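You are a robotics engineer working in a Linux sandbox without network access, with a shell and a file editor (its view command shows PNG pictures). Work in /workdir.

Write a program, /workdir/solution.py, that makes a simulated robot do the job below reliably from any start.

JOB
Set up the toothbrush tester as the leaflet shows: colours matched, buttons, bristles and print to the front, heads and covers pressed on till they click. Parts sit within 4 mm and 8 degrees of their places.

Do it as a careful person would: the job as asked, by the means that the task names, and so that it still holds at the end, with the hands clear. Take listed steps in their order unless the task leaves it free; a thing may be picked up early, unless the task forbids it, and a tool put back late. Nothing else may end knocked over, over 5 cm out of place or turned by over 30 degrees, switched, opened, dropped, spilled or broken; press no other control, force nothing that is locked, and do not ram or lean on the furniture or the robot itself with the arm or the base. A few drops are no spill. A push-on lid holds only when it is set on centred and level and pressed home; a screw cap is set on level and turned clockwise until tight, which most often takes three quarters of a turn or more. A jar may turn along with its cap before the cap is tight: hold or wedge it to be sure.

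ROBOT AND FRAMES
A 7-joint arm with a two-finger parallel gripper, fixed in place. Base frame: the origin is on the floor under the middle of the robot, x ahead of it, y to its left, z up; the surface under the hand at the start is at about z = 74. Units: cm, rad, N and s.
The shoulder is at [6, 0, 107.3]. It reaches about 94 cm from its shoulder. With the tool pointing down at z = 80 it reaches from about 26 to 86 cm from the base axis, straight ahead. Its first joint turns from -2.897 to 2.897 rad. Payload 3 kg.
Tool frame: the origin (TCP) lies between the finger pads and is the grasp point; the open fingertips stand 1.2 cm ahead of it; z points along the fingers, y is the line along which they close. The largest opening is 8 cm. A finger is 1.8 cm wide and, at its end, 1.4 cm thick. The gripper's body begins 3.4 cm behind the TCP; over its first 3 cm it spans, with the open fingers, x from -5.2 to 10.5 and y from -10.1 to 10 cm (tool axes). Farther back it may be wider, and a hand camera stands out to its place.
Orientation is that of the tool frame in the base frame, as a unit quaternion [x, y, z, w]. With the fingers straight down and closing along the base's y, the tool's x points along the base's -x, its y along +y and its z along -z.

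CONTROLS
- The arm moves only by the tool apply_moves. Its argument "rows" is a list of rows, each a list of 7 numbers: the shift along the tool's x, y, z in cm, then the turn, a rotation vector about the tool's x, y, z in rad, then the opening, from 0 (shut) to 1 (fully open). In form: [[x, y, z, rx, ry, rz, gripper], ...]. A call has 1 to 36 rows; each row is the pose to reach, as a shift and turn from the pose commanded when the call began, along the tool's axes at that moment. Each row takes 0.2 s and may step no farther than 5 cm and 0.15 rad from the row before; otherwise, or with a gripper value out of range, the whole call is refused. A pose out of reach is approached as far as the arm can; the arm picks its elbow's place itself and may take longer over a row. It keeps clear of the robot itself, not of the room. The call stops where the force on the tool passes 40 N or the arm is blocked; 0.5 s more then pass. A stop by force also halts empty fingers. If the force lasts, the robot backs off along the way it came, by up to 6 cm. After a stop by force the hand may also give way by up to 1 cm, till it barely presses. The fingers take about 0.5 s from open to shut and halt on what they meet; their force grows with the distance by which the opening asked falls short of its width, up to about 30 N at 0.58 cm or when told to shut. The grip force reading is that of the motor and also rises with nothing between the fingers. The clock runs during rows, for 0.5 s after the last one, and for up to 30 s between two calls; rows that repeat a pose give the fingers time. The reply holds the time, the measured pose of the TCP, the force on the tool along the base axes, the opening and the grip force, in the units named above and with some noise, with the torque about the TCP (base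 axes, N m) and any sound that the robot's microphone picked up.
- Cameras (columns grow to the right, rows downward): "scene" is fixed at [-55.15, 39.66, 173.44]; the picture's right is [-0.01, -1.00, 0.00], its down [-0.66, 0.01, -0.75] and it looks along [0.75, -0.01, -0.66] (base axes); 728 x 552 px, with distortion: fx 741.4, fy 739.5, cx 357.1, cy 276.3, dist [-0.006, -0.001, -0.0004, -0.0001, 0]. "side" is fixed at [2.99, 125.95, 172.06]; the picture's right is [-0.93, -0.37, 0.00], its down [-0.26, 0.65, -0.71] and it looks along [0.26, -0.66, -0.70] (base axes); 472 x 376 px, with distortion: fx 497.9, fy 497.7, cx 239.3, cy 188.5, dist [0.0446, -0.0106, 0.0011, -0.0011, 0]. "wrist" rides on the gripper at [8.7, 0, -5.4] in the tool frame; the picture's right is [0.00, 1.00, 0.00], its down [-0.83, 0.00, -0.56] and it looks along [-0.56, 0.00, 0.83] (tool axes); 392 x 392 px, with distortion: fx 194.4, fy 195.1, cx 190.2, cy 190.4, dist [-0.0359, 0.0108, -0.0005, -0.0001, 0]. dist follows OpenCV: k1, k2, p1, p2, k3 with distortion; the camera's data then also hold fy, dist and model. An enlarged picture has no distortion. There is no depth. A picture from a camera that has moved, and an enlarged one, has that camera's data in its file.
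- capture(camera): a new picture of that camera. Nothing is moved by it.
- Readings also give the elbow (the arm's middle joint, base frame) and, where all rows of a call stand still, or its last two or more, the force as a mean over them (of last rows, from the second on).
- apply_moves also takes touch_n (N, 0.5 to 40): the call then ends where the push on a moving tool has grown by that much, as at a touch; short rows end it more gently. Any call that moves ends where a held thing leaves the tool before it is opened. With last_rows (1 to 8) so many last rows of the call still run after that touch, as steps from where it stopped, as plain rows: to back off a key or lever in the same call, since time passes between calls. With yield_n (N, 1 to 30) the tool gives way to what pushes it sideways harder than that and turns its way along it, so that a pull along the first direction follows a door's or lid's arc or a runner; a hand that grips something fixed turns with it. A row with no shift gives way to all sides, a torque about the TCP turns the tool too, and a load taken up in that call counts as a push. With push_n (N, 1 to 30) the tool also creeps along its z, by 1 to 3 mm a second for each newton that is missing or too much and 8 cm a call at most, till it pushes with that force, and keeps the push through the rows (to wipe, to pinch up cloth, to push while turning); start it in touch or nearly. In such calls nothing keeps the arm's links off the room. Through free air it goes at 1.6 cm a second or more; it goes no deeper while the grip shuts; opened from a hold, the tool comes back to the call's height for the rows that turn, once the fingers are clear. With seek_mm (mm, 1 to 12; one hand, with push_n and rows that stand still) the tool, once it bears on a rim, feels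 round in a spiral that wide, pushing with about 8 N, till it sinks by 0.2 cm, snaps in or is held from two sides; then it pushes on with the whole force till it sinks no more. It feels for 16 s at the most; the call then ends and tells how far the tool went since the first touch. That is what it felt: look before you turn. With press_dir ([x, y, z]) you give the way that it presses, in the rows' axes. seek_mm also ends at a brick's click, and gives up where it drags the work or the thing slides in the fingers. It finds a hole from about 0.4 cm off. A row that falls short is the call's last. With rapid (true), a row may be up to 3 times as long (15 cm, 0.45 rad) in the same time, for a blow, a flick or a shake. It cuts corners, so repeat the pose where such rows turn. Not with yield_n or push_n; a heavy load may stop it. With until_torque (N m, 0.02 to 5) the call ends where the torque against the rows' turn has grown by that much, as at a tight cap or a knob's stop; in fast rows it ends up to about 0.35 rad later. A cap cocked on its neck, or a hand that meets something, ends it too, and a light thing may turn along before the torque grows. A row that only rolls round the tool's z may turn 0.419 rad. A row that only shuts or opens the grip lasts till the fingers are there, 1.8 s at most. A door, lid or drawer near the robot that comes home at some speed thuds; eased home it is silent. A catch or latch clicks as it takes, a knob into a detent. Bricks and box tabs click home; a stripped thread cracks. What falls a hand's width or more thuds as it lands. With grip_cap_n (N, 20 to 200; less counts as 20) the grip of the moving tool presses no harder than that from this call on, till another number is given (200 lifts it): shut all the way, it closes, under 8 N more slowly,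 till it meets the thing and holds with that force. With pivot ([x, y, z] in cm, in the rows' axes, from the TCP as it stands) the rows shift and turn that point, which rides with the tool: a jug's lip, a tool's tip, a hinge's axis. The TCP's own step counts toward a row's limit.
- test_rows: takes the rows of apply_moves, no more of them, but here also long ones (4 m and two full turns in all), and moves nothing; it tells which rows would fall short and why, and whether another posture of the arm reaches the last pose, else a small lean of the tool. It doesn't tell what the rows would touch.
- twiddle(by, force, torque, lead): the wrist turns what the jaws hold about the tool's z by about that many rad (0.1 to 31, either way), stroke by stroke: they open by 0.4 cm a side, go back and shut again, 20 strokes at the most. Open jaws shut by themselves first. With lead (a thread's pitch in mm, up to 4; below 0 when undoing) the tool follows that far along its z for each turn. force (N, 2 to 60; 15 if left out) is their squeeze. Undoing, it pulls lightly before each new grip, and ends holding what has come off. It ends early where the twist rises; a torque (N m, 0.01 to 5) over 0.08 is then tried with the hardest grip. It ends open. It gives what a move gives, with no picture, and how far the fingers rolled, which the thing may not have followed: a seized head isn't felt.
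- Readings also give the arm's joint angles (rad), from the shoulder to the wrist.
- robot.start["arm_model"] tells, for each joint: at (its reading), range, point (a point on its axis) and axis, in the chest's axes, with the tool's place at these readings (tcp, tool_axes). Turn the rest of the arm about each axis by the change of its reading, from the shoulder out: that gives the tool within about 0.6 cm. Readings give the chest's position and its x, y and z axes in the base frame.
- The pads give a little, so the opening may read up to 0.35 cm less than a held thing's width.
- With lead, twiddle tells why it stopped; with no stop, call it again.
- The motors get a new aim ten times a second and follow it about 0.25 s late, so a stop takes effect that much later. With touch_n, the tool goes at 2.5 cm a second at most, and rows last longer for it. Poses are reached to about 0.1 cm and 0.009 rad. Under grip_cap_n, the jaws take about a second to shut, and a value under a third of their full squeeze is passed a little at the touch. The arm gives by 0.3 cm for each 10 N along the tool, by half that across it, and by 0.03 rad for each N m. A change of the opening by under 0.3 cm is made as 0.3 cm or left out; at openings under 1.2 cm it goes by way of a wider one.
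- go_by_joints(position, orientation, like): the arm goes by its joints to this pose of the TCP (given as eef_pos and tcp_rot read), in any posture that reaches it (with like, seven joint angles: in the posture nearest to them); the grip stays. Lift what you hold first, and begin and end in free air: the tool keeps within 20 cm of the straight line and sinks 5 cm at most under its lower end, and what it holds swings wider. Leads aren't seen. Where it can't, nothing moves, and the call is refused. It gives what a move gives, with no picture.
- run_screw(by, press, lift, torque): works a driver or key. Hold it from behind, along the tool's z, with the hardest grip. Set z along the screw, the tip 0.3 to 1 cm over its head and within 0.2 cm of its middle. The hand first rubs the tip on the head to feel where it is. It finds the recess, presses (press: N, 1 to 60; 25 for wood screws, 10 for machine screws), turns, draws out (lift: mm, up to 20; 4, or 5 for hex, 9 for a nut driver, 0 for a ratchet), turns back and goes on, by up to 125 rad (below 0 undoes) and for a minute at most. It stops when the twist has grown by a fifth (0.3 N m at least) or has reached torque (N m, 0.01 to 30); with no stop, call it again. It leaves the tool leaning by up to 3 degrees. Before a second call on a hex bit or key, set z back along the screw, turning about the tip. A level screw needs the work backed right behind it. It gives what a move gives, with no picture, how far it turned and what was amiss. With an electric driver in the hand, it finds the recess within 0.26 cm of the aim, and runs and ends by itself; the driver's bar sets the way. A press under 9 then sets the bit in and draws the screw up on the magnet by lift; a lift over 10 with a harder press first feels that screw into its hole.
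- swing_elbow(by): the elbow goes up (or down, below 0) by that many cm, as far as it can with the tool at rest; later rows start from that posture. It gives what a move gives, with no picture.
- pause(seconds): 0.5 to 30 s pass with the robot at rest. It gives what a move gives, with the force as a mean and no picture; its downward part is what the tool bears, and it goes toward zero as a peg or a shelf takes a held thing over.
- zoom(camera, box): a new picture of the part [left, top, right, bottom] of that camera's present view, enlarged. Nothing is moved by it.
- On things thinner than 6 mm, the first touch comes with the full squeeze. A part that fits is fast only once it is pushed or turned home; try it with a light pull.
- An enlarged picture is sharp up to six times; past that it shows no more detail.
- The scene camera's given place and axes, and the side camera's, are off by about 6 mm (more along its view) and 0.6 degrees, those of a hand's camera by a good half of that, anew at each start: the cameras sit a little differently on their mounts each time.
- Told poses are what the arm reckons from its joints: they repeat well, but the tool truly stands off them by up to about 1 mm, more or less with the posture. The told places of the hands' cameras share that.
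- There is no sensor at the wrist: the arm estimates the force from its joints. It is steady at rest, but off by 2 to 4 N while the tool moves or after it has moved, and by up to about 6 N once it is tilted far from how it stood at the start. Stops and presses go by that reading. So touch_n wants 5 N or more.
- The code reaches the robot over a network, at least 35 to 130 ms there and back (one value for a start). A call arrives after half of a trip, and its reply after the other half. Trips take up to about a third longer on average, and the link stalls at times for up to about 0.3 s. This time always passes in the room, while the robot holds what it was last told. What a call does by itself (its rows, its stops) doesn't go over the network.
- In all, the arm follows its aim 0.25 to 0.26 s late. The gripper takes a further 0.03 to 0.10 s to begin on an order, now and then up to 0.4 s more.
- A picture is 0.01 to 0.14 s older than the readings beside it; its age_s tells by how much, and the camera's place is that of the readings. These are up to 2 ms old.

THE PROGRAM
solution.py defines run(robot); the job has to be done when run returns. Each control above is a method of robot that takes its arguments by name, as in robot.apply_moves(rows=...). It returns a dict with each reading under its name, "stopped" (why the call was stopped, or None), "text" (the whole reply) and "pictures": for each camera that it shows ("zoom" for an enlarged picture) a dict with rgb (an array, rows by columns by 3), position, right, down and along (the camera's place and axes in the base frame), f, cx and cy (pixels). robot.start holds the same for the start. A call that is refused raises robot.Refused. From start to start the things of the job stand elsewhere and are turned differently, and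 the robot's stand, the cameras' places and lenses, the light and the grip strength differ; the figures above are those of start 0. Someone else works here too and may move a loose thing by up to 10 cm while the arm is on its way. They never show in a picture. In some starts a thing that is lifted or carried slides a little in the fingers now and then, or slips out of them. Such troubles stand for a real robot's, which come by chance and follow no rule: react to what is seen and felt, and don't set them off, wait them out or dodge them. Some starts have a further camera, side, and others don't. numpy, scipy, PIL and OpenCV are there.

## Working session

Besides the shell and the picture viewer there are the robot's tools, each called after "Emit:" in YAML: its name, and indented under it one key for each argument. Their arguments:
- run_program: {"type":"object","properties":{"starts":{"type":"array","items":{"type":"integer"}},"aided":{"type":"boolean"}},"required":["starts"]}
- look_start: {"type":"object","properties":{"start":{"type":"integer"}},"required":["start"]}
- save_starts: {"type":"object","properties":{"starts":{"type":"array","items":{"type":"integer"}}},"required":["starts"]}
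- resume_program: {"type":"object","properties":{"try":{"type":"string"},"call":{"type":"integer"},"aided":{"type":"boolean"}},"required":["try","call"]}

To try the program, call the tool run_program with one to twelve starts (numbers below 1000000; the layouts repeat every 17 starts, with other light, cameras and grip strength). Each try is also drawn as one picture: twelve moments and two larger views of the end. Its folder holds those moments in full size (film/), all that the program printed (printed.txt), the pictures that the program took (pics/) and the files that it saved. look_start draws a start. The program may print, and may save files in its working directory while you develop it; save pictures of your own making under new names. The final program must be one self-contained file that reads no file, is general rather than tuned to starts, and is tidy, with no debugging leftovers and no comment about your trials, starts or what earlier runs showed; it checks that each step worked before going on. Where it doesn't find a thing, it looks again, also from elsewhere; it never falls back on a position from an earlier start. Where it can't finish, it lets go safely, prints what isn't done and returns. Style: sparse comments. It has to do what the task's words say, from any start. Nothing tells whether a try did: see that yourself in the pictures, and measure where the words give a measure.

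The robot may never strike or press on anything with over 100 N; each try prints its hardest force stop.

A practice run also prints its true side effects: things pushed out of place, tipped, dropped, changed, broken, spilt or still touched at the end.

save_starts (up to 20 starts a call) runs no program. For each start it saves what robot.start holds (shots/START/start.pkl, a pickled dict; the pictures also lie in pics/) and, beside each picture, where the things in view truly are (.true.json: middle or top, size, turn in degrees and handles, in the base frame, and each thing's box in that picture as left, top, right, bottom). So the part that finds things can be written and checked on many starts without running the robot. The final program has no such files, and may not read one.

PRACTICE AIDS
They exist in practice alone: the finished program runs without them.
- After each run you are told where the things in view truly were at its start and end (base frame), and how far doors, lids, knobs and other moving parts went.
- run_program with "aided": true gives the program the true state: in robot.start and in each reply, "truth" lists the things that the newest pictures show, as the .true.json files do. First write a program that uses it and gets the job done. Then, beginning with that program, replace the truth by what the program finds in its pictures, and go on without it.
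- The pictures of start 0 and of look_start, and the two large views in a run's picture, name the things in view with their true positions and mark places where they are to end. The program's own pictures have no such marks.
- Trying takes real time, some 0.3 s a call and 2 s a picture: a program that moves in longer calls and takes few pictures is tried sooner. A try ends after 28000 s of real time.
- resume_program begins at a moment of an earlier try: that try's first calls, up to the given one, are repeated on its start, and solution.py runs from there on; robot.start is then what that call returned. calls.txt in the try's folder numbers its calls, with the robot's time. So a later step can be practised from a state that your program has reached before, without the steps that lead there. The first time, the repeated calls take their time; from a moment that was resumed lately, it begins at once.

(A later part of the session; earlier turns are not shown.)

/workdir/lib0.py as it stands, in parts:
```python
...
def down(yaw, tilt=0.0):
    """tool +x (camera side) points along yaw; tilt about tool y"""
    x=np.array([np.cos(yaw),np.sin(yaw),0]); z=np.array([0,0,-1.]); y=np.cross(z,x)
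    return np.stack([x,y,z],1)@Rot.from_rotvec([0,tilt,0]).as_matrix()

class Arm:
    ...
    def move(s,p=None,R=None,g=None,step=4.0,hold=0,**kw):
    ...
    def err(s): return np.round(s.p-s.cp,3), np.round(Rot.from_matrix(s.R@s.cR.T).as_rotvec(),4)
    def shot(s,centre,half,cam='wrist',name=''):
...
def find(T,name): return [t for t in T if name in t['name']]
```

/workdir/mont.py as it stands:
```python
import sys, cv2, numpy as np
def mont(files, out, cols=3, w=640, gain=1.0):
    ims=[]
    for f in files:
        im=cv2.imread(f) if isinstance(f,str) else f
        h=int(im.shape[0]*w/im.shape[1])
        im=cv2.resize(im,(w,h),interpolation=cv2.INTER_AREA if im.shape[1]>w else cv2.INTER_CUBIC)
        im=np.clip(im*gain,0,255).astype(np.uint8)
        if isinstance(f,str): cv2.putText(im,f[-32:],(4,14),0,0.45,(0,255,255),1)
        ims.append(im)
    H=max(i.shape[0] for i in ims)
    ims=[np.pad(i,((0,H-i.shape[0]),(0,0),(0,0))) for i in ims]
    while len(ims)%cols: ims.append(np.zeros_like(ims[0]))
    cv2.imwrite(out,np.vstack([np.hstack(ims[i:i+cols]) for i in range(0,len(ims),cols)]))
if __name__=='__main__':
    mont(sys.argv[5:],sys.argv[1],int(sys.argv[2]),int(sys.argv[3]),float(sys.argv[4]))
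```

```bash
cd /workdir; cut -c1-220 runs/004_start0/out.txt | sed 's/array//g' | head -24; cat > showlog.py <<'E'
import sys,pickle,cv2,numpy as np
from mont import mont
L=pickle.load(open(sys.argv[1],'rb')); idx=eval(sys.argv[2]); ims=[]
for i in idx:
    im=L[i][1]['rgb'][:,:,::-1].copy(); im=np.clip(im*float(sys.argv[5]),0,255).astype(np.uint8); cv2.putText(im,f'{i} {L[i][0]}',(4,14),0,0.45,(0,255,255),1); ims.append(im)
mont(ims,'v/a.png',int(sys.argv[3]),int(sys.argv[4]))
E
python3 showlog.py runs/004_start0/log.pkl "range(9,24)" 5 392 1.6
```

```text
-135 70 [37.28915541 37.28915541 99.69773987] 69.98213959326813
(([ 0.001,  0.001, -0.028]), ([-0.0009,  0.0038,  0.0008])) [0.695, 0.045, 0.171, 2.173, 0.016, 1.175, 0.073]
-135 56 [36.64981269 36.64981269 91.46451306] 55.99035945599064
(([-0.04 , -0.04 ,  0.025]), ([-0.0046, -0.0011,  0.0005])) [0.695, 0.051, 0.18, 2.463, -0.021, 0.635, 0.103]
-90 60 [40.         34.28288135 95.22348447] 59.988737628510556
(([-0.04 ,  0.017, -0.013]), ([-0.0017, -0.0015, -0.0014])) [0.637, 0.005, 0.166, 2.388, -0.075, 0.805, -0.712]
-45 65 [43.50175014 36.49824986 97.46482817] 64.98605696585767
(([-0.012, -0.008, -0.035]), ([-0.0043,  0.002 ,  0.0006])) [0.625, 0.059, 0.187, 2.264, -0.232, 0.841, -1.388]
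0 65 [44.95222254 40.         97.46482817] 64.98605696585767
(([ 0.008, -0.01 , -0.035]), ([0.0038, 0.0004, 0.0023])) [0.586, 0.108, 0.236, 2.234, -0.216, 0.7, -2.166]
-90 70 [40.         36.85024946 97.81856795] 69.98213959326813
(([ 0.04 , -0.01 , -0.039]), ([ 0.001 , -0.0002, -0.0014])) [0.67, 0.082, 0.208, 2.19, -0.199, 1.072, -0.579]
-180 60 [33.28299486 40.         96.95533868] 59.988737628510556
(([-0.013,  0.01 , -0.005]), ([-0.004 ,  0.0008,  0.0001])) [0.71, -0.028, 0.248, 2.375, 0.087, 0.838, 0.897]
-225 65 [36.49824986 43.50175014 97.46482817] 64.98605696585767
(([ 0.022, -0.032, -0.025]), ([-0.0022, -0.0015, -0.0009])) [0.693, 0.07, 0.232, 2.26, 0.197, 0.801, 1.574]
-135 45 [31.76011972 31.76011972 94.53688815] 44.99349692896943
(([-0.   ,  0.01 ,  0.013]), ([ 0.0028, -0.0011, -0.0019])) [0.845, -0.269, 0.051, 2.8, -0.017, 0.421, 0.126]
cradle [28.64317569 29.94317569 84.05825543] (([-0.043, -0.003,  0.002]), ([ 0.0014,  0.0047, -0.0033])) [0.848, 0.124, 0.059, 2.576, 0.052, 0.777, 0.082]
cradle [25.45938193 26.75938193 83.94554339] (([-0.029,  0.001,  0.004]), ([-0.0024,  0.0011, -0.0021])) [0.278, -0.068, 0.792, 3.03, 0.335, -0.017, -0.047]
cradle [25.45938193 30.24061807 83.94554339] (([-0.019,  0.029, -0.016]), ([ 0.0003, -0.0004, -0.0043])) [-0.476, -0.349, 1.702, 2.801, 0.449, 0.414, 1.585]
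bcover [38.78719061 16.71066131 82.49243924] (([-0.057, -0.031, -0.032]), ([ 0.0003, -0.0034, -0.0024])) [0.005, 0.166, 0.433, 2.602, -0.042, 0.717, 0.168]
bcover [34.93129605 15.45780522 82.63851687] (([0.009, 0.022, 0.001]), ([ 0.0009,  0.0002, -0.0036])) [0.66, 0.04, -0.417, 2.932, -1.11, -0.031, 1.045]
tcover [47.44595478 10.51970385 83.34554339] (([-0.066, -0.01 , -0.036]), ([ 0.0015, -0.002 ,  0.0006])) [0.714, 0.166, -0.464, 2.726, -0.234, 0.106, 0.787]
```

View /workdir/v/a.png

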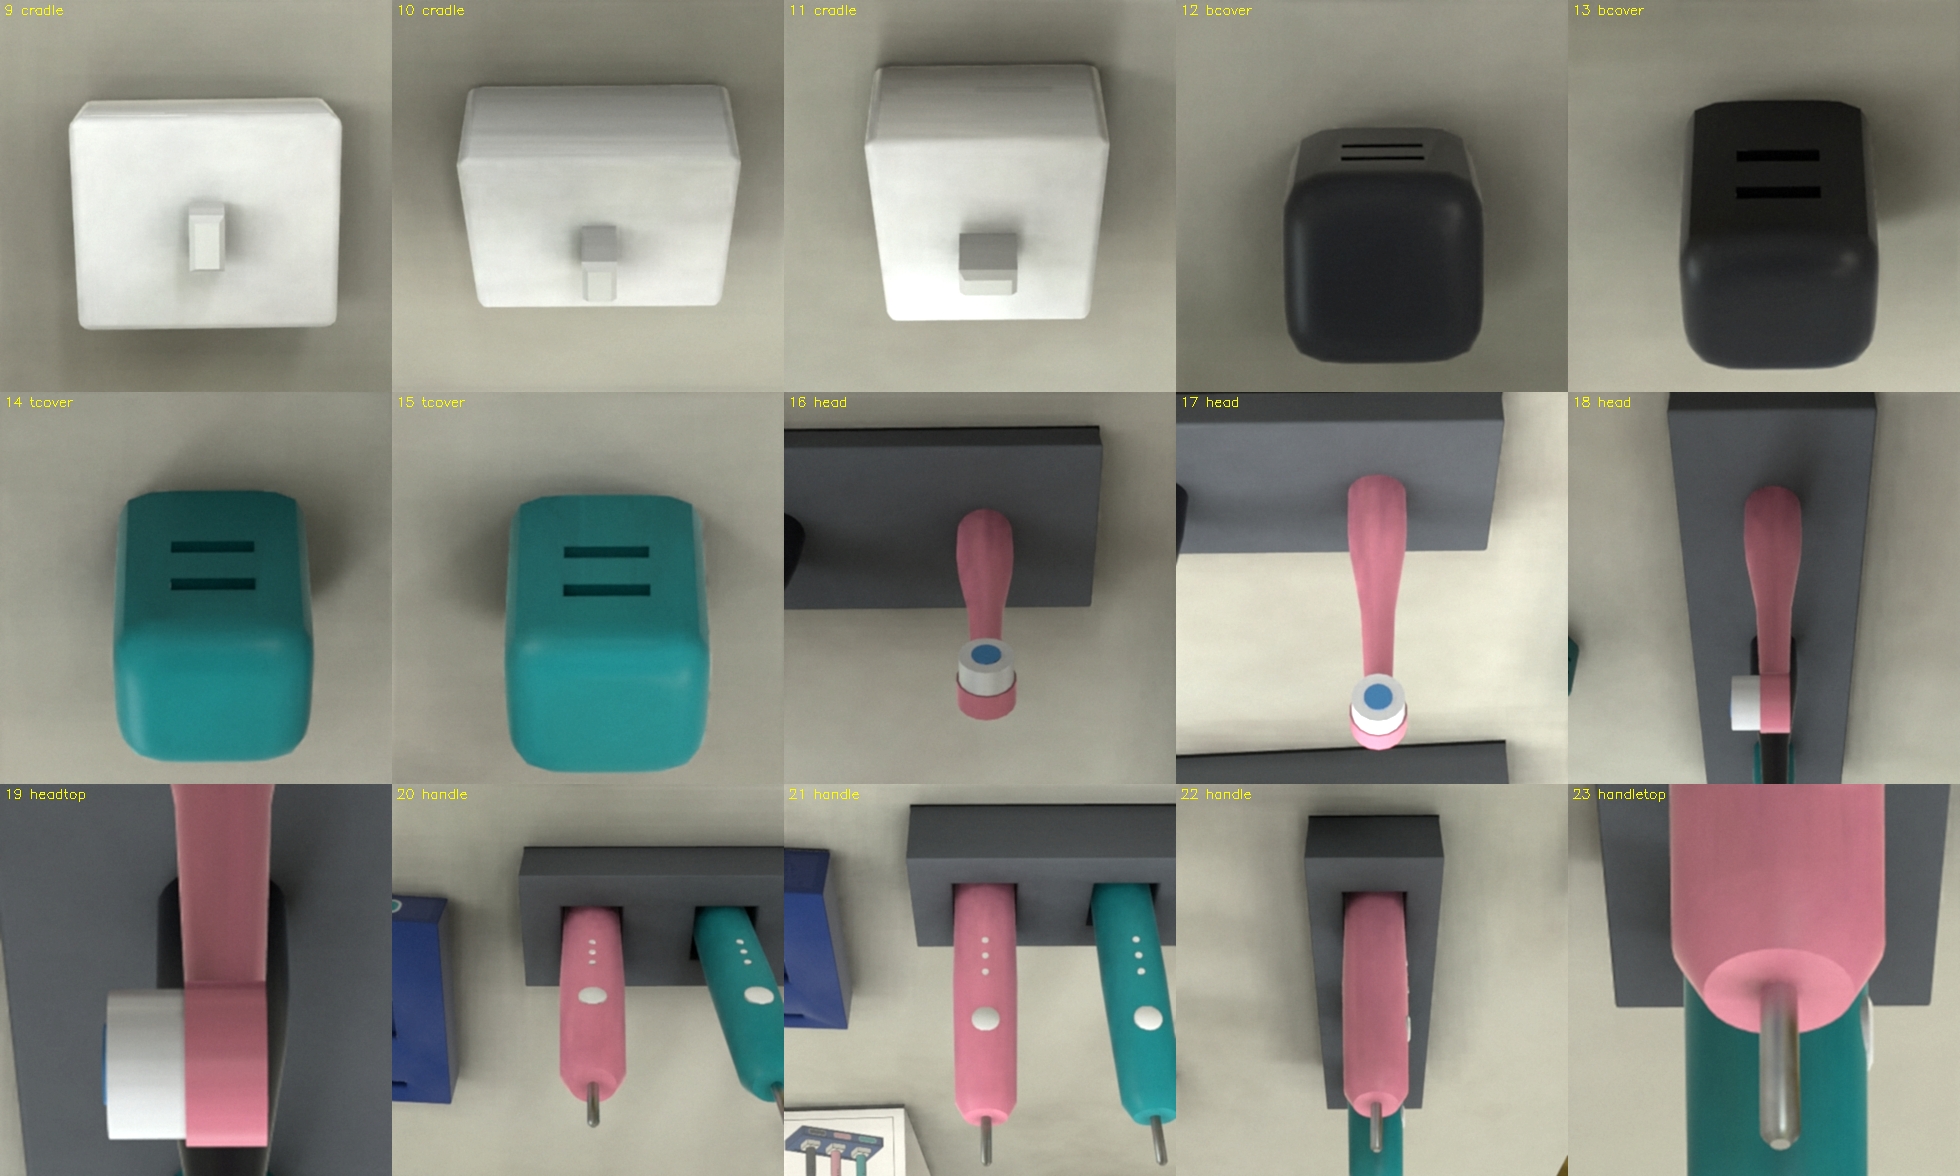

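```bash
cd /workdir; cat > cal0.py <<'E'
import pickle, numpy as np, cv2
from scipy.spatial.transform import Rotation as Rot
from scipy.optimize import least_squares
from scipy.ndimage import map_coordinates, gaussian_filter
np.set_printoptions(precision=3,suppress=True,linewidth=200)
class V:
    def __init__(s,p,m=np.zeros(6)):
        s.rgb=p['rgb']; s.p0=np.array(p['position']); s.A0=np.stack([p['right'],p['down'],p['along']],1); s.f=p['f']; s.c=np.array([p['cx'],p['cy']]); s.set(m)
        s.im=gaussian_filter(s.rgb.astype(float),(0.8,0.8,0))
    def set(s,m): s.p=s.p0+s.A0@m[:3]; s.A=s.A0@Rot.from_rotvec(m[3:]).as_matrix()
    def proj(s,X): q=(np.asarray(X)-s.p)@s.A; return s.c+s.f*q[...,:2]/q[...,2:]
    def ray(s,uv): return s.A@np.r_[(np.array(uv)-s.c)/s.f,1]
    def onz(s,uv,z): r=s.ray(uv); return s.p+r*(z-s.p[2])/r[2]
def Rz(a): return Rot.from_rotvec([0,0,a]).as_matrix()
def boxv(x,y,z0,z1): return np.array([[i*x,j*y,k] for i in(-1,1) for j in(-1,1) for k in(z0,z1)],float)
def hullpts(v,Xw,step=6):
    uv=v.proj(Xw); h=cv2.convexHull(uv.astype(np.float32),returnPoints=False)[:,0]; c=uv[h].mean(0); out=[]
    for a,b in zip(h,np.roll(h,-1)):
        d=uv[b]-uv[a]; L=np.linalg.norm(d)
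        if L<1e-3: continue
        n=np.array([d[1],-d[0]])/L
        if n@(uv[a]-c)<0: n=-n
        k=max(1,int(L/step))
        for t in (np.arange(k)+.5)/k: out.append((a,b,t,*n))
    o=np.array(out); return o[:,0].astype(int),o[:,1].astype(int),o[:,2:3],o[:,3:]
def search(v,uv,n,L):
    s=np.arange(-L,L+.01,.5); P=uv[:,None]+n[:,None]*s[None,:,None]
    prof=np.stack([map_coordinates(v.im[...,c],[P[...,1],P[...,0]],order=3,mode='nearest') for c in range(3)],-1)
    g=np.linalg.norm(np.gradient(prof,axis=1),axis=2)*2; k=np.clip(g.argmax(1),1,len(s)-2); i=np.arange(len(k))
    a,b,c=g[i,k-1],g[i,k],g[i,k+1]; off=s[k]+.5*np.clip(.5*(a-c)/(a-2*b+c-1e-9),-1,1)
    H,W=v.rgb.shape[:2]; ok=(b>3)&(uv.min(1)>L)&(uv[:,0]<W-L)&(uv[:,1]<H-L)
    return uv+n*off[:,None],ok
if __name__=='__main__':
    L=pickle.load(open('runs/004_start0/log.pkl','rb')); vs=[V(l[1]) for l in L[:9]]
    B=boxv(12.5,6,0,3); x=np.r_[np.zeros(6),40,40,74,np.radians(-45),0,0]
    def world(x): return B@(Rot.from_rotvec([x[10],x[11],0]).as_matrix()@Rz(x[9])).T+x[6:9]
    for Ls in (12,6,3,2,2):
        obs=[]
        for v in vs:
            v.set(x[:6]); W=world(x); a,b,t,n=hullpts(v,W); uv=v.proj(W[a]*(1-t)+W[b]*t); e,ok=search(v,uv,n,Ls); obs.append((a[ok],b[ok],t[ok],n[ok],e[ok]))
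        def res(x,cat=True):
            W=world(x); r=[]
            for v,(a,b,t,n,e) in zip(vs,obs):
                v.set(x[:6]); r.append(((v.proj(W[a]*(1-t)+W[b]*t)-e)*n).sum(1))
            return np.concatenate(r) if cat else r
        x=least_squares(res,x,loss='cauchy',f_scale=Ls/4,x_scale=[1]*3+[.03]*3+[1]*3+[.03]*3).x
        print(x[:3],np.degrees(x[3:6]),x[6:9],np.degrees(x[9:]),np.array([np.median(abs(r)) for r in res(x,False)]))
    np.save('m0.npy',x)
    xm=x.copy()
    for i,v in enumerate(vs):
        a,b,t,n,e=obs[i]; v.set(xm[:6])
        def r1(y):
            W=world(np.r_[xm[:6],y,xm[10:]]); return ((v.proj(W[a]*(1-t)+W[b]*t)-e)*n).sum(1)
        s=least_squares(r1,xm[6:10],loss='cauchy',f_scale=.5); print(i,s.x[:3]-xm[6:9],np.degrees(s.x[3]),np.median(abs(s.fun)),v.f)
E
python3 cal0.py
```

```text
[ 0.038 -0.438 -0.498] [-0.356 -0.176  0.48 ] [39.922 39.963 74.193] [-45.404  -1.103   1.24 ] [0.612 0.676 0.999 0.725 0.473 0.802 1.437 0.994 0.721]
[-0.082 -0.5   -0.355] [-0.416  0.044  0.236] [39.904 39.952 74.074] [-45.127  -0.571   0.657] [0.309 0.465 0.692 0.257 0.418 0.55  0.79  0.394 0.441]
[-0.095 -0.419 -0.378] [-0.315  0.066  0.228] [39.895 39.946 74.108] [-45.12   -0.513   0.578] [0.224 0.24  0.365 0.167 0.41  0.364 0.561 0.238 0.479]
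[-0.103 -0.418 -0.372] [-0.313  0.082  0.216] [39.891 39.944 74.103] [-45.107  -0.476   0.536] [0.238 0.202 0.303 0.121 0.412 0.327 0.516 0.196 0.466]
[-0.104 -0.419 -0.371] [-0.314  0.084  0.215] [39.891 39.944 74.102] [-45.106  -0.473   0.534] [0.241 0.2   0.307 0.122 0.41  0.324 0.516 0.194 0.466]
0 [0.003 0.02  0.012] -45.07742996512091 0.17887769692185937 429.8
1 [-0.023  0.008  0.022] -45.103498171168376 0.21193686279599544 324.7
2 [ 0.025 -0.023 -0.   ] -45.14445597213405 0.17909466272913305 376.7
3 [-0.011  0.009 -0.005] -45.11390798283683 0.0912073875614276 403.9
4 [ 0.024 -0.028 -0.048] -45.12937369207085 0.17488599162251786 403.9
5 [-0.001 -0.    -0.018] -45.07689438377114 0.25291443544162967 403.9
6 [-0.046 -0.002  0.049] -45.095539434726945 0.12974751098603346 403.2
7 [-0.002 -0.019 -0.027] -45.11331582075878 0.07871332387767516 403.2
8 [ 0.049  0.062 -0.043] -45.01471970005446 0.3611221731246117 399.1
```

```bash
cd /workdir; cat > cal1.py <<'E'
from cal0 import *
from mont import mont
L=pickle.load(open('runs/004_start0/log.pkl','rb')); vs=[V(l[1]) for l in L[:9]]
x=np.r_[np.zeros(6),40,40,74,np.radians(-45),12.5,6,3]
def world(x): return boxv(x[10],x[11],0,x[12])@Rz(x[9]).T+x[6:9]
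for free in (10,13):
  for Ls in (14,12,8,6,4,3,2,2):
    obs=[]
    for v in vs:
        v.set(x[:6]); W=world(x); a,b,t,n=hullpts(v,W); uv=v.proj(W[a]*(1-t)+W[b]*t); e,ok=search(v,uv,n,Ls); obs.append((a[ok],b[ok],t[ok],n[ok],e[ok]))
    def res(y,cat=True):
        y=np.r_[y,x[len(y):]]
        W=world(y); r=[]
        for v,(a,b,t,n,e) in zip(vs,obs):
            v.set(y[:6]); r.append(((v.proj(W[a]*(1-t)+W[b]*t)-e)*n).sum(1))
        return np.concatenate(r) if cat else r
    x[:free]=least_squares(res,x[:free],loss='cauchy',f_scale=Ls/4,x_scale=([1]*3+[.03]*3+[1]*3+[.03]+[1]*3)[:free]).x
  print(x[:3],np.degrees(x[3:6]),x[6:9],np.degrees(x[9]),x[10:],np.array([np.median(abs(r)) for r in res(x,False)]))
  if free==10:
    ims=[]
    for v,(a,b,t,n,e),r in zip(vs,obs,res(x,False)):
        im=cv2.resize(np.clip(v.rgb[:,:,::-1]*1.5,0,255).astype(np.uint8),None,fx=1.5,fy=1.5)
        for ee,nn,rr in zip(e,n,r):
            p=(ee+.5)*1.5-.5; q=p+nn*rr*15; cv2.line(im,tuple(np.int32(p)),tuple(np.int32(q)),(0,0,255),1)
        ims.append(im)
    mont(ims[:6],'v/a.png',3,588)
    np.save('m0.npy',x)
E
python3 cal1.py
```

```text
[-0.085 -0.525 -0.244] [-0.407  0.05   0.117] [39.9   39.952 73.963] -45.017906159451115 [12.5  6.   3. ] [0.17  0.287 0.342 0.144 0.232 0.445 0.435 0.106 0.442]
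[-0.103 -0.517  0.019] [-0.332  0.071  0.185] [39.899 39.953 76.264] -45.06490452023336 [12.448  5.951  0.6  ] [0.106 0.183 0.073 0.195 0.137 0.149 0.218 0.197 0.125]
```

View /workdir/v/a.png

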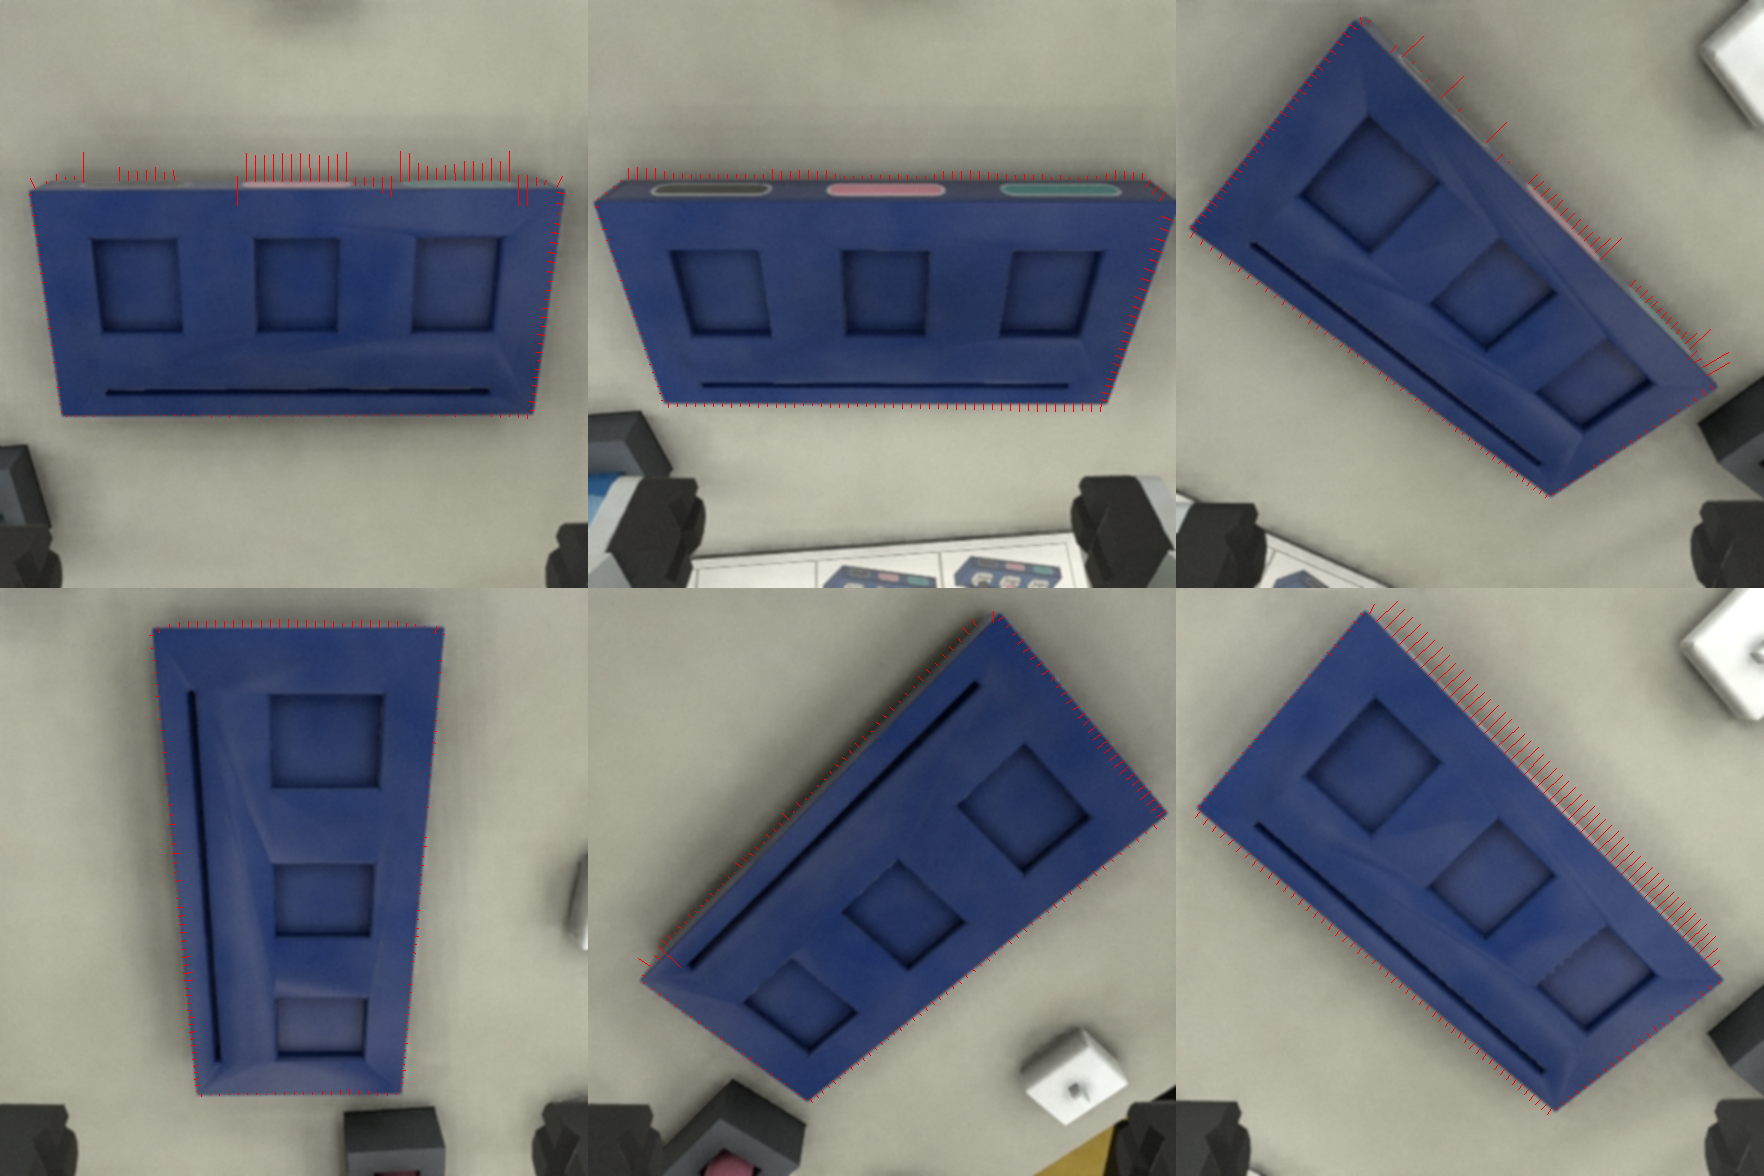

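```bash
cd /workdir; cat > meas.py <<'E'
from cal0 import *
from mont import mont
L=pickle.load(open('runs/004_start0/log.pkl','rb')); x=np.load('m0.npy'); m=x[:6]
def rect(v,o,ex,ey,xr,yr,ppc,gain=1.6,grid=1.0):
    X,Y=np.meshgrid(np.arange(xr[0],xr[1],1/ppc),np.arange(yr[1],yr[0],-1/ppc))
    uv=v.proj(np.array(o)+X[...,None]*ex+Y[...,None]*ey).astype(np.float32)
    im=np.clip(cv2.remap(v.rgb,uv[...,0],uv[...,1],cv2.INTER_CUBIC)[:,:,::-1]*gain,0,255).astype(np.uint8)
    if grid:
      for g in np.arange(np.ceil(xr[0]/grid)*grid,xr[1],grid):
        for h in np.arange(np.ceil(yr[0]/grid)*grid,yr[1],grid):
            cv2.drawMarker(im,(int(round((g-xr[0])*ppc)),int(round((yr[1]-h)*ppc))),(0,255,255) if abs(g)>1e-6 and abs(h)>1e-6 else (0,0,255),0,4)
    return im
if __name__=='__main__':
    R=Rz(x[9]); o=x[6:9]+[0,0,3]
    ims=[rect(V(L[i][1],m),o,R[:,0],R[:,1],(-13,13),(-6.5,6.5),60,2.2) for i in (0,4)]
    cv2.imwrite('v/a.png',np.vstack(ims))
E
python3 meas.py
```

```text
(no output)
```

View /workdir/v/a.png

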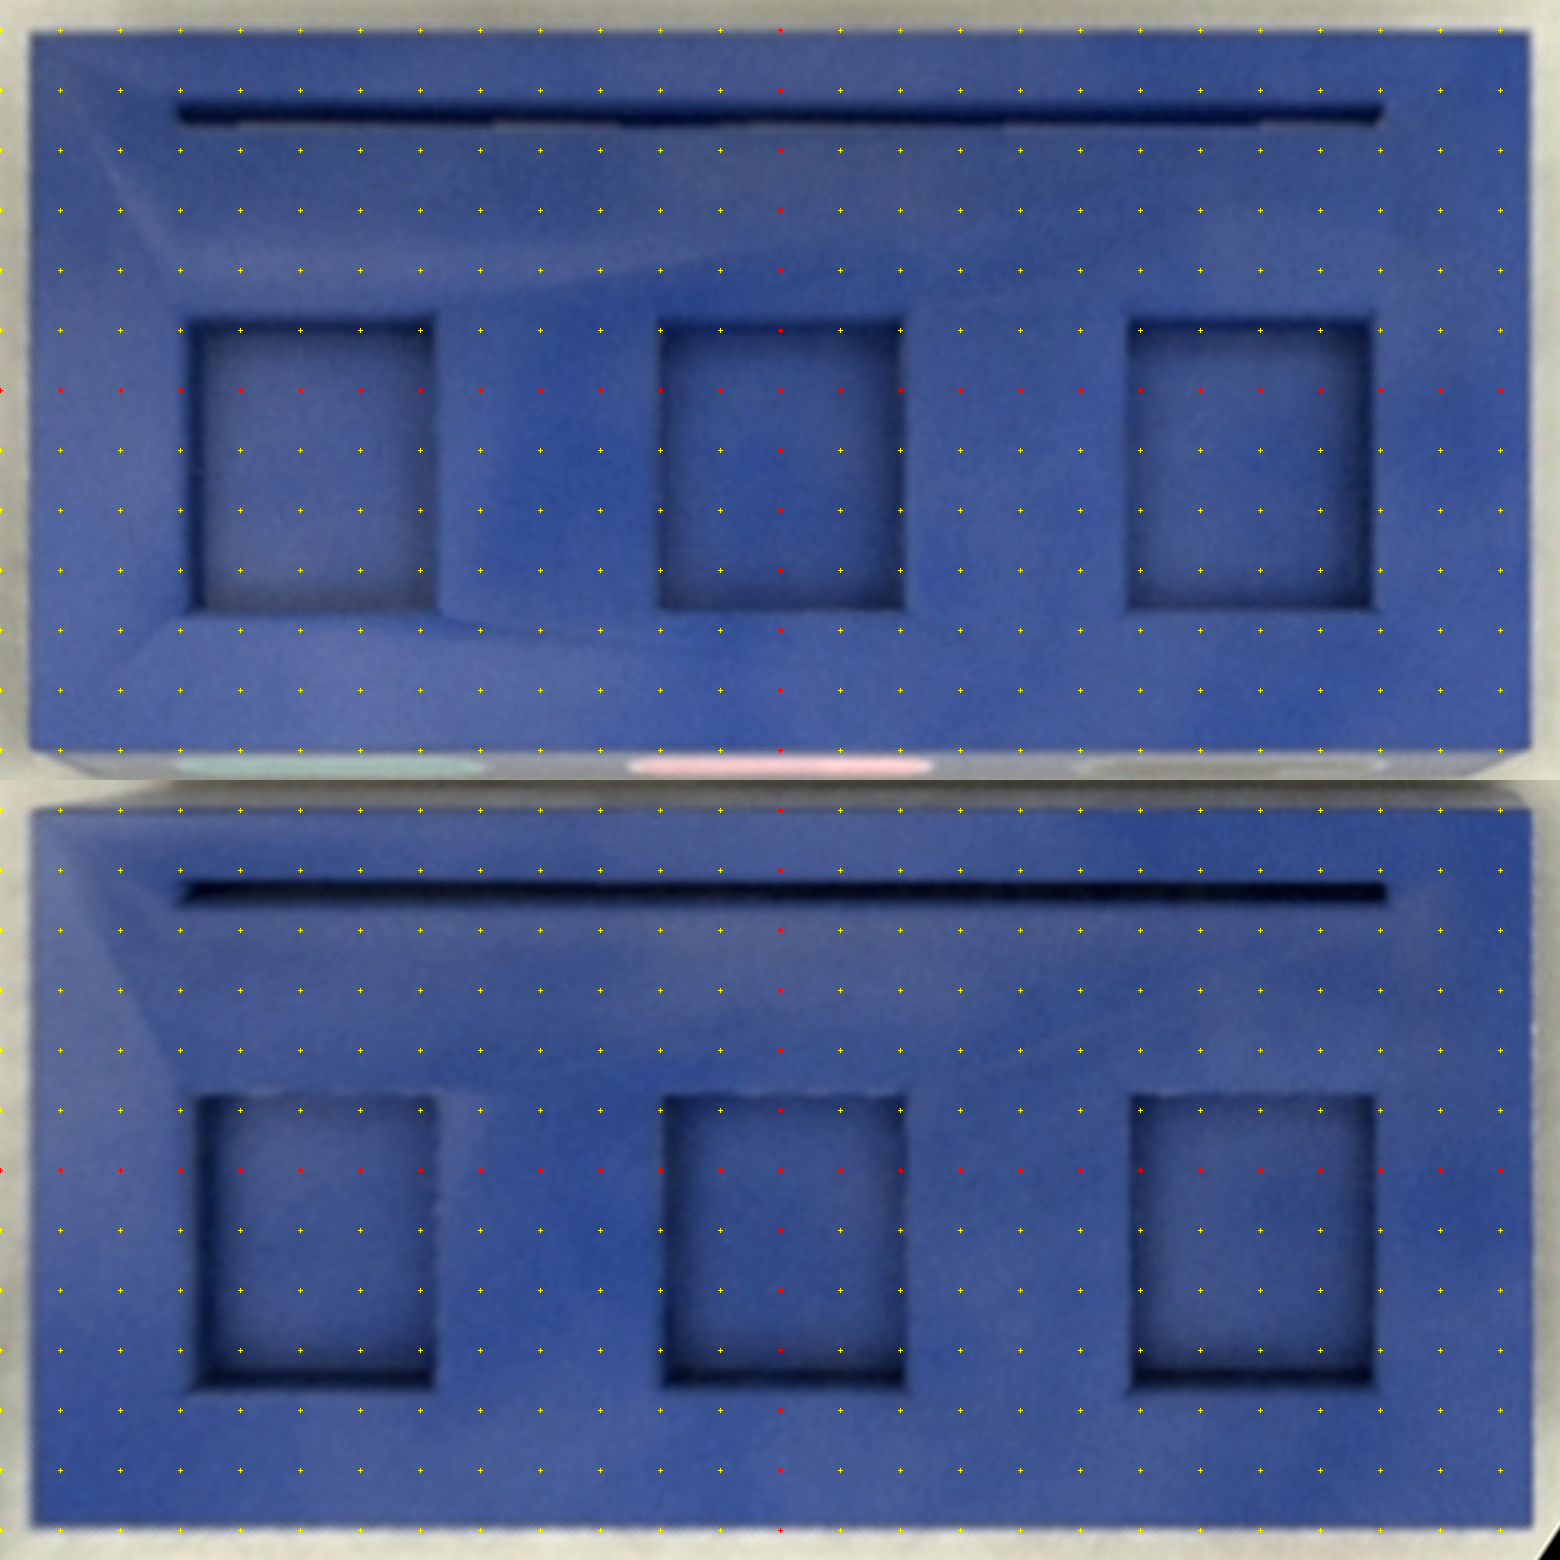

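```bash
cd /workdir; cat > meas2.py <<'E'
from meas import *
def prof(idx,c,z0,z1,dz,rmax,thr):
    # radius profile and axis from silhouettes
    out={}
    for i in idx:
        v=V(L[i][1],m); d=np.array(c)-v.p[:2]; D=np.linalg.norm(d); d/=D; s=np.array([-d[1],d[0],0])
        row=[]
        for z in np.arange(z0,z1,dz):
            t=np.arange(-rmax,rmax,0.005); P=np.r_[c,z]+t[:,None]*s; uv=v.proj(P)
            pr=np.stack([map_coordinates(v.im[...,k],[uv[:,1],uv[:,0]],order=3,mode='nearest') for k in range(3)],-1)
            k=(pr[:,0]-pr[:,1]); mid=len(t)//2; h=k[mid-20:mid+20].mean()/2
            if h<5: row.append((z,0,0)); continue
            a=mid
            while a>0 and k[a]>h: a-=1
            b=mid
            while b<len(t)-1 and k[b]>h: b+=1
            row.append((z,(t[a]+t[b])/2,(t[b]-t[a])/2))
        out[i]=np.array(row); print(i,s)
    for j in range(len(row)): print('%.2f'%(row[j][0]-z0),' | '.join('%.3f %.3f'%tuple(out[i][j,1:]) for i in idx))
prof([20,21,22],[21.52,49.55],74.6,88.2,0.6,2.0,0)
prof([16,17,18],[49.93,19.76],75.2,81.5,0.3,1.0,0)
ims=[]
for i,c,yaw in [(21,[21.52,49.55,74.56],-41),(22,[21.52,49.55,74.56],49)]:
    R=Rz(np.radians(yaw)); ims.append(rect(V(L[i][1],m),c,R[:,0],np.array([0,0,1.]),(-2.5,2.5),(0,16),50))
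c=np.array([21.52,49.55,74.56]); R=Rz(np.radians(-41)); ims.append(rect(V(L[21][1],m),c-1.3*R[:,1],R[:,0],np.array([0,0,1.]),(-2.5,2.5),(0,16),50))
for i,c,yaw,off in [(17,[49.93,19.76,75.16],-44,0),(17,[49.93,19.76,75.16],-44,-.95),(18,[49.93,19.76,75.16],-134,0)]:
    R=Rz(np.radians(yaw)); ims.append(rect(V(L[i][1],m),c+off*R[:,1],R[:,0],np.array([0,0,1.]),(-1.5,1.5),(-.5,7.5),100,grid=.5))
cv2.imwrite('v/a.png',np.hstack(ims))
E
python3 meas2.py
```

```text
20 [-0.755  0.655  0.   ]
21 [-0.755  0.656  0.   ]
22 [-0.649 -0.761  0.   ]
0.00 -0.040 0.915 | 0.000 0.000 | 0.000 0.000
0.60 0.022 1.032 | 0.000 0.000 | 0.000 0.000
1.20 0.025 1.155 | 0.000 0.000 | 0.065 1.095
1.80 0.002 1.247 | 0.050 1.220 | -0.003 1.227
2.40 -0.005 1.295 | 0.022 1.297 | -0.038 1.332
3.00 0.012 1.317 | 0.020 1.325 | -0.065 1.375
3.60 0.017 1.422 | 0.025 1.335 | -0.063 1.372
4.20 0.022 1.367 | 0.027 1.322 | -0.065 1.365
4.80 0.022 1.347 | -0.680 0.705 | -0.065 1.360
5.40 0.022 1.417 | 0.020 1.330 | -0.063 1.352
6.00 0.017 1.337 | 0.017 1.312 | -0.068 1.352
6.60 0.020 1.335 | 0.030 1.375 | -0.060 1.355
7.20 0.025 1.365 | 0.015 1.310 | -0.065 1.345
7.80 0.000 0.000 | 0.022 1.292 | -0.065 1.325
8.40 0.025 1.340 | 0.000 0.000 | -0.063 1.312
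9.00 0.027 1.257 | 0.000 0.000 | -0.105 1.245
9.60 0.027 1.232 | 0.032 1.227 | -0.095 1.245
10.20 0.030 1.215 | 0.035 1.205 | -0.070 1.240
10.80 0.035 1.200 | 0.037 1.187 | -0.060 1.220
11.40 0.040 1.180 | 0.037 1.172 | -0.063 1.197
12.00 0.040 1.155 | 0.042 1.147 | -0.065 1.180
12.60 0.042 1.112 | 0.045 1.070 | -0.058 1.092
13.20 0.042 0.927 | 0.060 0.815 | -0.083 0.782
16 [-0.725  0.689  0.   ]
17 [-0.719  0.695  0.   ]
18 [0.695 0.719 0.   ]
0.00 -0.025 0.715 | -0.002 0.713 | 0.148 0.718
0.30 -0.030 0.725 | 0.000 0.725 | 0.150 0.725
0.60 -0.025 0.725 | -0.002 0.723 | 0.148 0.728
0.90 -0.025 0.730 | 0.003 0.723 | 0.148 0.723
1.20 -0.022 0.728 | 0.000 0.720 | 0.140 0.720
1.50 -0.022 0.718 | 0.000 0.705 | 0.145 0.700
1.80 -0.020 0.690 | 0.000 0.680 | 0.145 0.680
2.10 -0.017 0.663 | 0.003 0.648 | 0.143 0.648
2.40 -0.020 0.625 | 0.003 0.598 | 0.145 0.600
2.70 -0.020 0.580 | 0.003 0.553 | 0.150 0.550
3.00 -0.017 0.533 | 0.003 0.508 | 0.148 0.503
3.30 -0.015 0.480 | 0.008 0.458 | 0.148 0.458
3.60 -0.017 0.433 | 0.005 0.410 | 0.155 0.415
3.90 -0.020 0.395 | 0.003 0.393 | 0.158 0.398
4.20 -0.017 0.383 | 0.003 0.378 | 0.160 0.385
4.50 -0.015 0.365 | 0.005 0.365 | 0.160 0.375
4.80 0.000 0.000 | 0.005 0.350 | 0.158 0.363
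5.10 0.000 0.000 | 0.008 0.338 | 0.158 0.348
5.40 0.000 0.000 | 0.000 0.000 | 0.160 0.335
5.70 0.000 0.000 | 0.000 0.000 | 0.170 0.325
6.00 0.000 0.000 | 0.000 0.000 | 0.170 0.325
```

View /workdir/v/a.png

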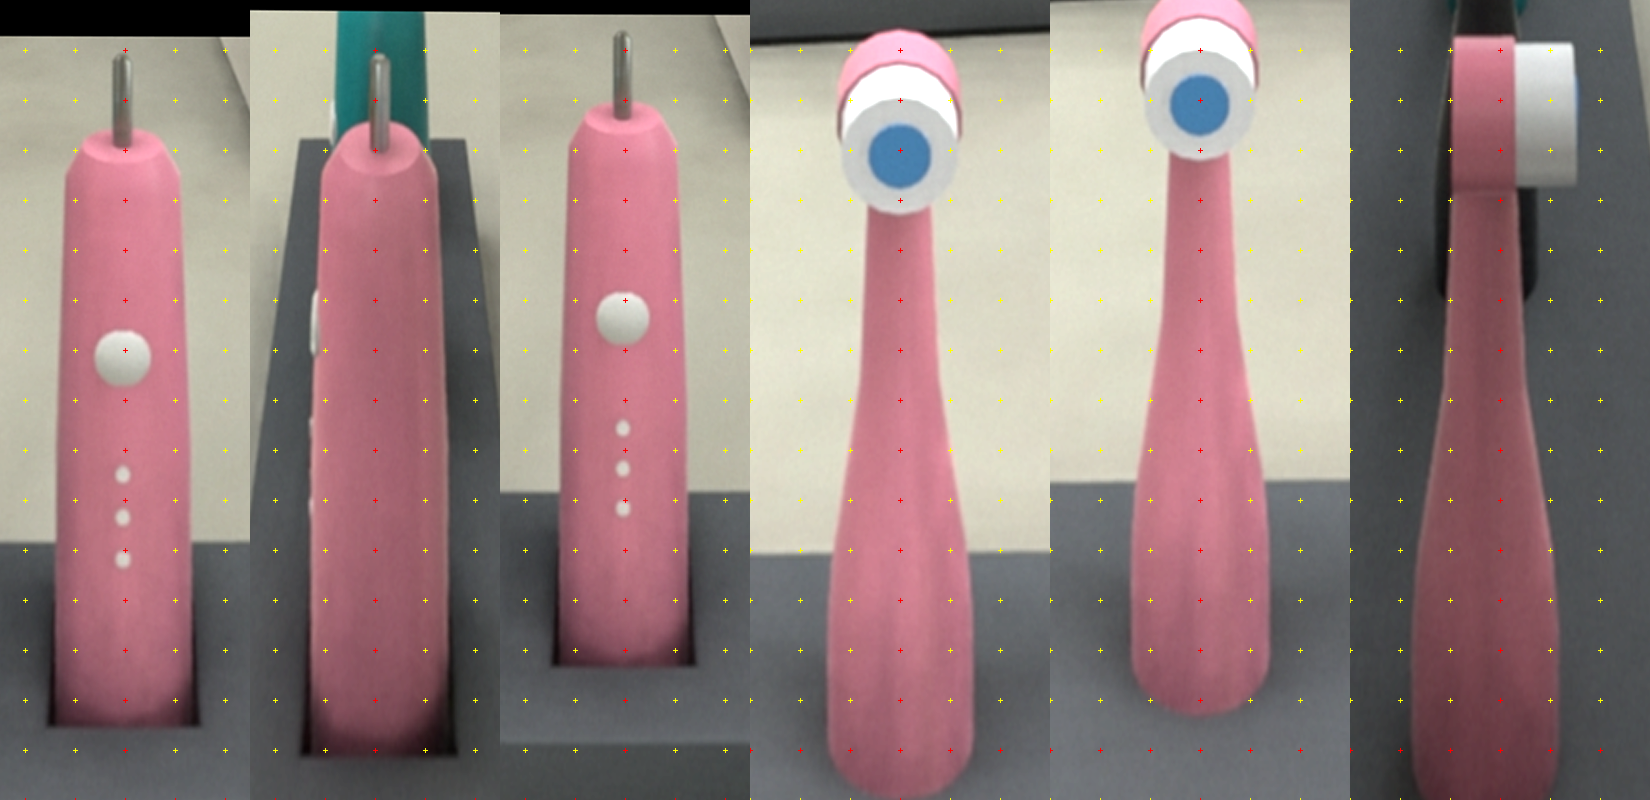

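```bash
cd /workdir; cat > expc.py <<'E'
import sys
np.set_printoptions(precision=3,suppress=True,linewidth=200)
def st(a,tag):
    r=a.r; extra={k:v for k,v in r.items() if k not in ('text','time_s','eef_pos','tcp_rot','force','torque','opening','finger_force','joint angles','elbow',"joints allow a turn about the tool's z of",'chest position','chest axes','truth','pictures','mean force') and v is not None}
    print(tag,r['time_s'],'p',a.p,'e',a.err()[0],'F',r['force'],'T',r['torque'],'op',r['opening'],r['finger_force'],extra)
def tr(a,name,near=None):
    T=find(a.robot.capture(camera='scene')['truth'],name)
    if near is not None: T=[t for t in T if np.linalg.norm(np.array(t['centre'][:2])-near[:2])<4]
    print('   truth',[(t['name'],t['centre'],t['yaw'],t['tilt'],t['foot_top_z']) for t in T])
def goto(a,p,R,zs,g=None):
    a.move([a.cp[0],a.cp[1],max(zs,a.cp[2])]); a.move([p[0],p[1],max(zs,p[2])],R,g=g); a.move(p,R,hold=1)
def wrap(f):
    def run(robot):
        sys.stdout=open('out.txt','w',buffering=1)
        a=Arm(robot)
        try: f(a,robot)
        finally:
            pickle.dump(a.log,open('log.pkl','wb')); sys.stdout.close(); sys.stdout=sys.__stdout__
    return run
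u=np.array([1,-1,0])/2**.5; v=np.array([1,1,0])/2**.5; Z=np.array([0,0,1.]); P=np.array([39.9,39.95,73.96]); rad=np.radians
E
cat > exp.py <<'E'
@wrap
def run(a,robot):
    a.cams=robot.start['pictures']
    c=np.array([27.1,28.45,76.2])
    goto(a,c+3*Z,down(rad(135)),92,g=.75); a.move(c,hold=1); st(a,'at')
    a.move(g=0,hold=2); st(a,'grip'); a.shot(c,4,name='grip')
    a.move(c+5*Z,hold=1); st(a,'lift'); a.shot(a.p-Z,4,name='lift')
    t=P-1.2*v+Z*5.24
    goto(a,t+1*Z,down(rad(-135)),82); st(a,'above'); a.shot(a.p-Z,4,name='above')
    for k in range(9):
        a.move(t+Z*(.2-.2*k),step=.1,hold=1,touch_n=8); st(a,'dn')
        if a.r['stopped']: break
    tr(a,'cradle',t)
    a.move(g=.7,hold=2); a.move(a.cp+6*Z); a.shot(t-Z,4,name='placed'); tr(a,'cradle',t)
    # handle
    h=np.array([21.56,49.58,74.56+12.0])
    goto(a,h+4*Z,down(rad(-131)),93,g=.6); a.move(h,hold=1); st(a,'at'); a.shot(h-3*Z,7,name='h')
    a.move(g=0,hold=2); st(a,'grip'); a.shot(h-3*Z,7,name='hg')
    a.move(h+4*Z,step=1); st(a,'lift'); a.move(h+8*Z,hold=1); a.shot(a.p-3*Z,7,name='hl'); tr(a,'pink tooth')
    t=P-1.2*v+Z*(2.4+3.2+12)
    goto(a,t+1*Z,down(rad(-135)),94); st(a,'above'); a.shot(a.p-12*Z,3,name='above')
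    for k in range(9):
        a.move(t+Z*(.2-.2*k),step=.1,hold=1,touch_n=8); st(a,'dn')
        if a.r['stopped']: break
    tr(a,'pink tooth')
    a.move(g=.5,hold=2); a.move(a.cp+6*Z); a.shot(t-5*Z,8,name='placed'); tr(a,'pink tooth')
    # head
    h=np.array([50.03,19.86,75.16+4.9])
    goto(a,h+4*Z,down(rad(-134)),98,g=.4); a.move(h,hold=1); st(a,'at'); a.shot(h-1.5*Z,4,name='h')
    a.move(g=0,hold=2); st(a,'grip'); a.shot(h-1.5*Z,4,name='hg')
    for k in range(5):
        a.move(h+.4*(k+1)*Z,step=.2,hold=1); st(a,'lift')
    a.move(h+8*Z,hold=1); a.shot(a.p-1.5*Z,4,name='hl'); tr(a,'pink brush')
E
cat lib0.py expc.py exp.py > solution.py
```

```text
(no output)
```

Emit:
run_program:
  starts: [0]
  aided: true

```text
start 0: the program ran to its end; ended at 72 s after 69 calls; force stops 0; side effects: tb pink head is still touched; picture: runs/005_start0/film.png
truly, at the start (base frame, cm): brush cradle middle [19.9, 72.7, 75.6], turned 100.0 degrees; teal toothbrush handle middle [16.9, 53.7, 82.0], turned -41.0 degrees; brush cradle middle [27.2, 28.5, 75.6], turned -135.0 degrees; pink toothbrush handle middle [21.6, 49.6, 82.0], turned -41.0 degrees; brush cradle middle [14.1, 39.4, 75.6], turned -120.0 degrees; black toothbrush handle middle [12.2, 57.8, 82.0], turned -41.0 degrees; back card middle [68.6, 30.7, 81.4], turned -39.0 degrees; teal brush head middle [58.0, 12.2, 78.7], turned -44.0 degrees; teal head cover middle [49.8, 9.8, 75.0], turned 73.0 degrees; pink brush head middle [50.0, 19.8, 78.7], turned -44.0 degrees; pink head cover middle [62.7, 8.3, 75.0], turned -60.0 degrees; black brush head middle [54.0, 16.0, 78.7], turned -44.0 degrees; black head cover middle [36.6, 16.0, 75.0], turned -72.0 degrees; head holder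 middle [54.1, 16.1, 75.3], turned -44.0 degrees; tester plinth middle [40.0, 40.0, 75.5], turned -45.0 degrees; poster holder middle [68.6, 30.7, 75.3], turned -39.0 degrees
truly, at the end (base frame, cm): brush cradle middle [19.9, 72.7, 75.6], turned 100.0 degrees; teal toothbrush handle middle [16.9, 53.7, 82.0], turned -41.0 degrees; brush cradle middle [39.2, 39.1, 77.9], turned -45.0 degrees; pink toothbrush handle middle [39.2, 39.1, 85.9], turned -45.0 degrees; brush cradle middle [14.1, 39.4, 75.6], turned -120.0 degrees; black toothbrush handle middle [12.2, 57.8, 82.0], turned -41.0 degrees; back card middle [68.6, 30.7, 81.4], turned -39.0 degrees; teal brush head middle [58.0, 12.2, 78.7], turned -44.0 degrees; teal head cover middle [49.8, 9.8, 75.0], turned 73.0 degrees; pink brush head middle [50.0, 19.8, 86.7], turned -44.0 degrees; pink head cover middle [62.7, 8.3, 75.0], turned -60.0 degrees; black brush head middle [54.0, 16.0, 78.7], turned -44.0 degrees; black head cover middle [36.6, 16.0, 75.0], turned -72.0 degrees; head holder middle [54.1, 16.1, 75.3], turned -44.0 degrees; poster holder middle [68.6, 30.7, 75.3], turned -39.0 degrees; tester plinth middle [40.0, 40.0, 75.5], turned -45.0 degrees
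```

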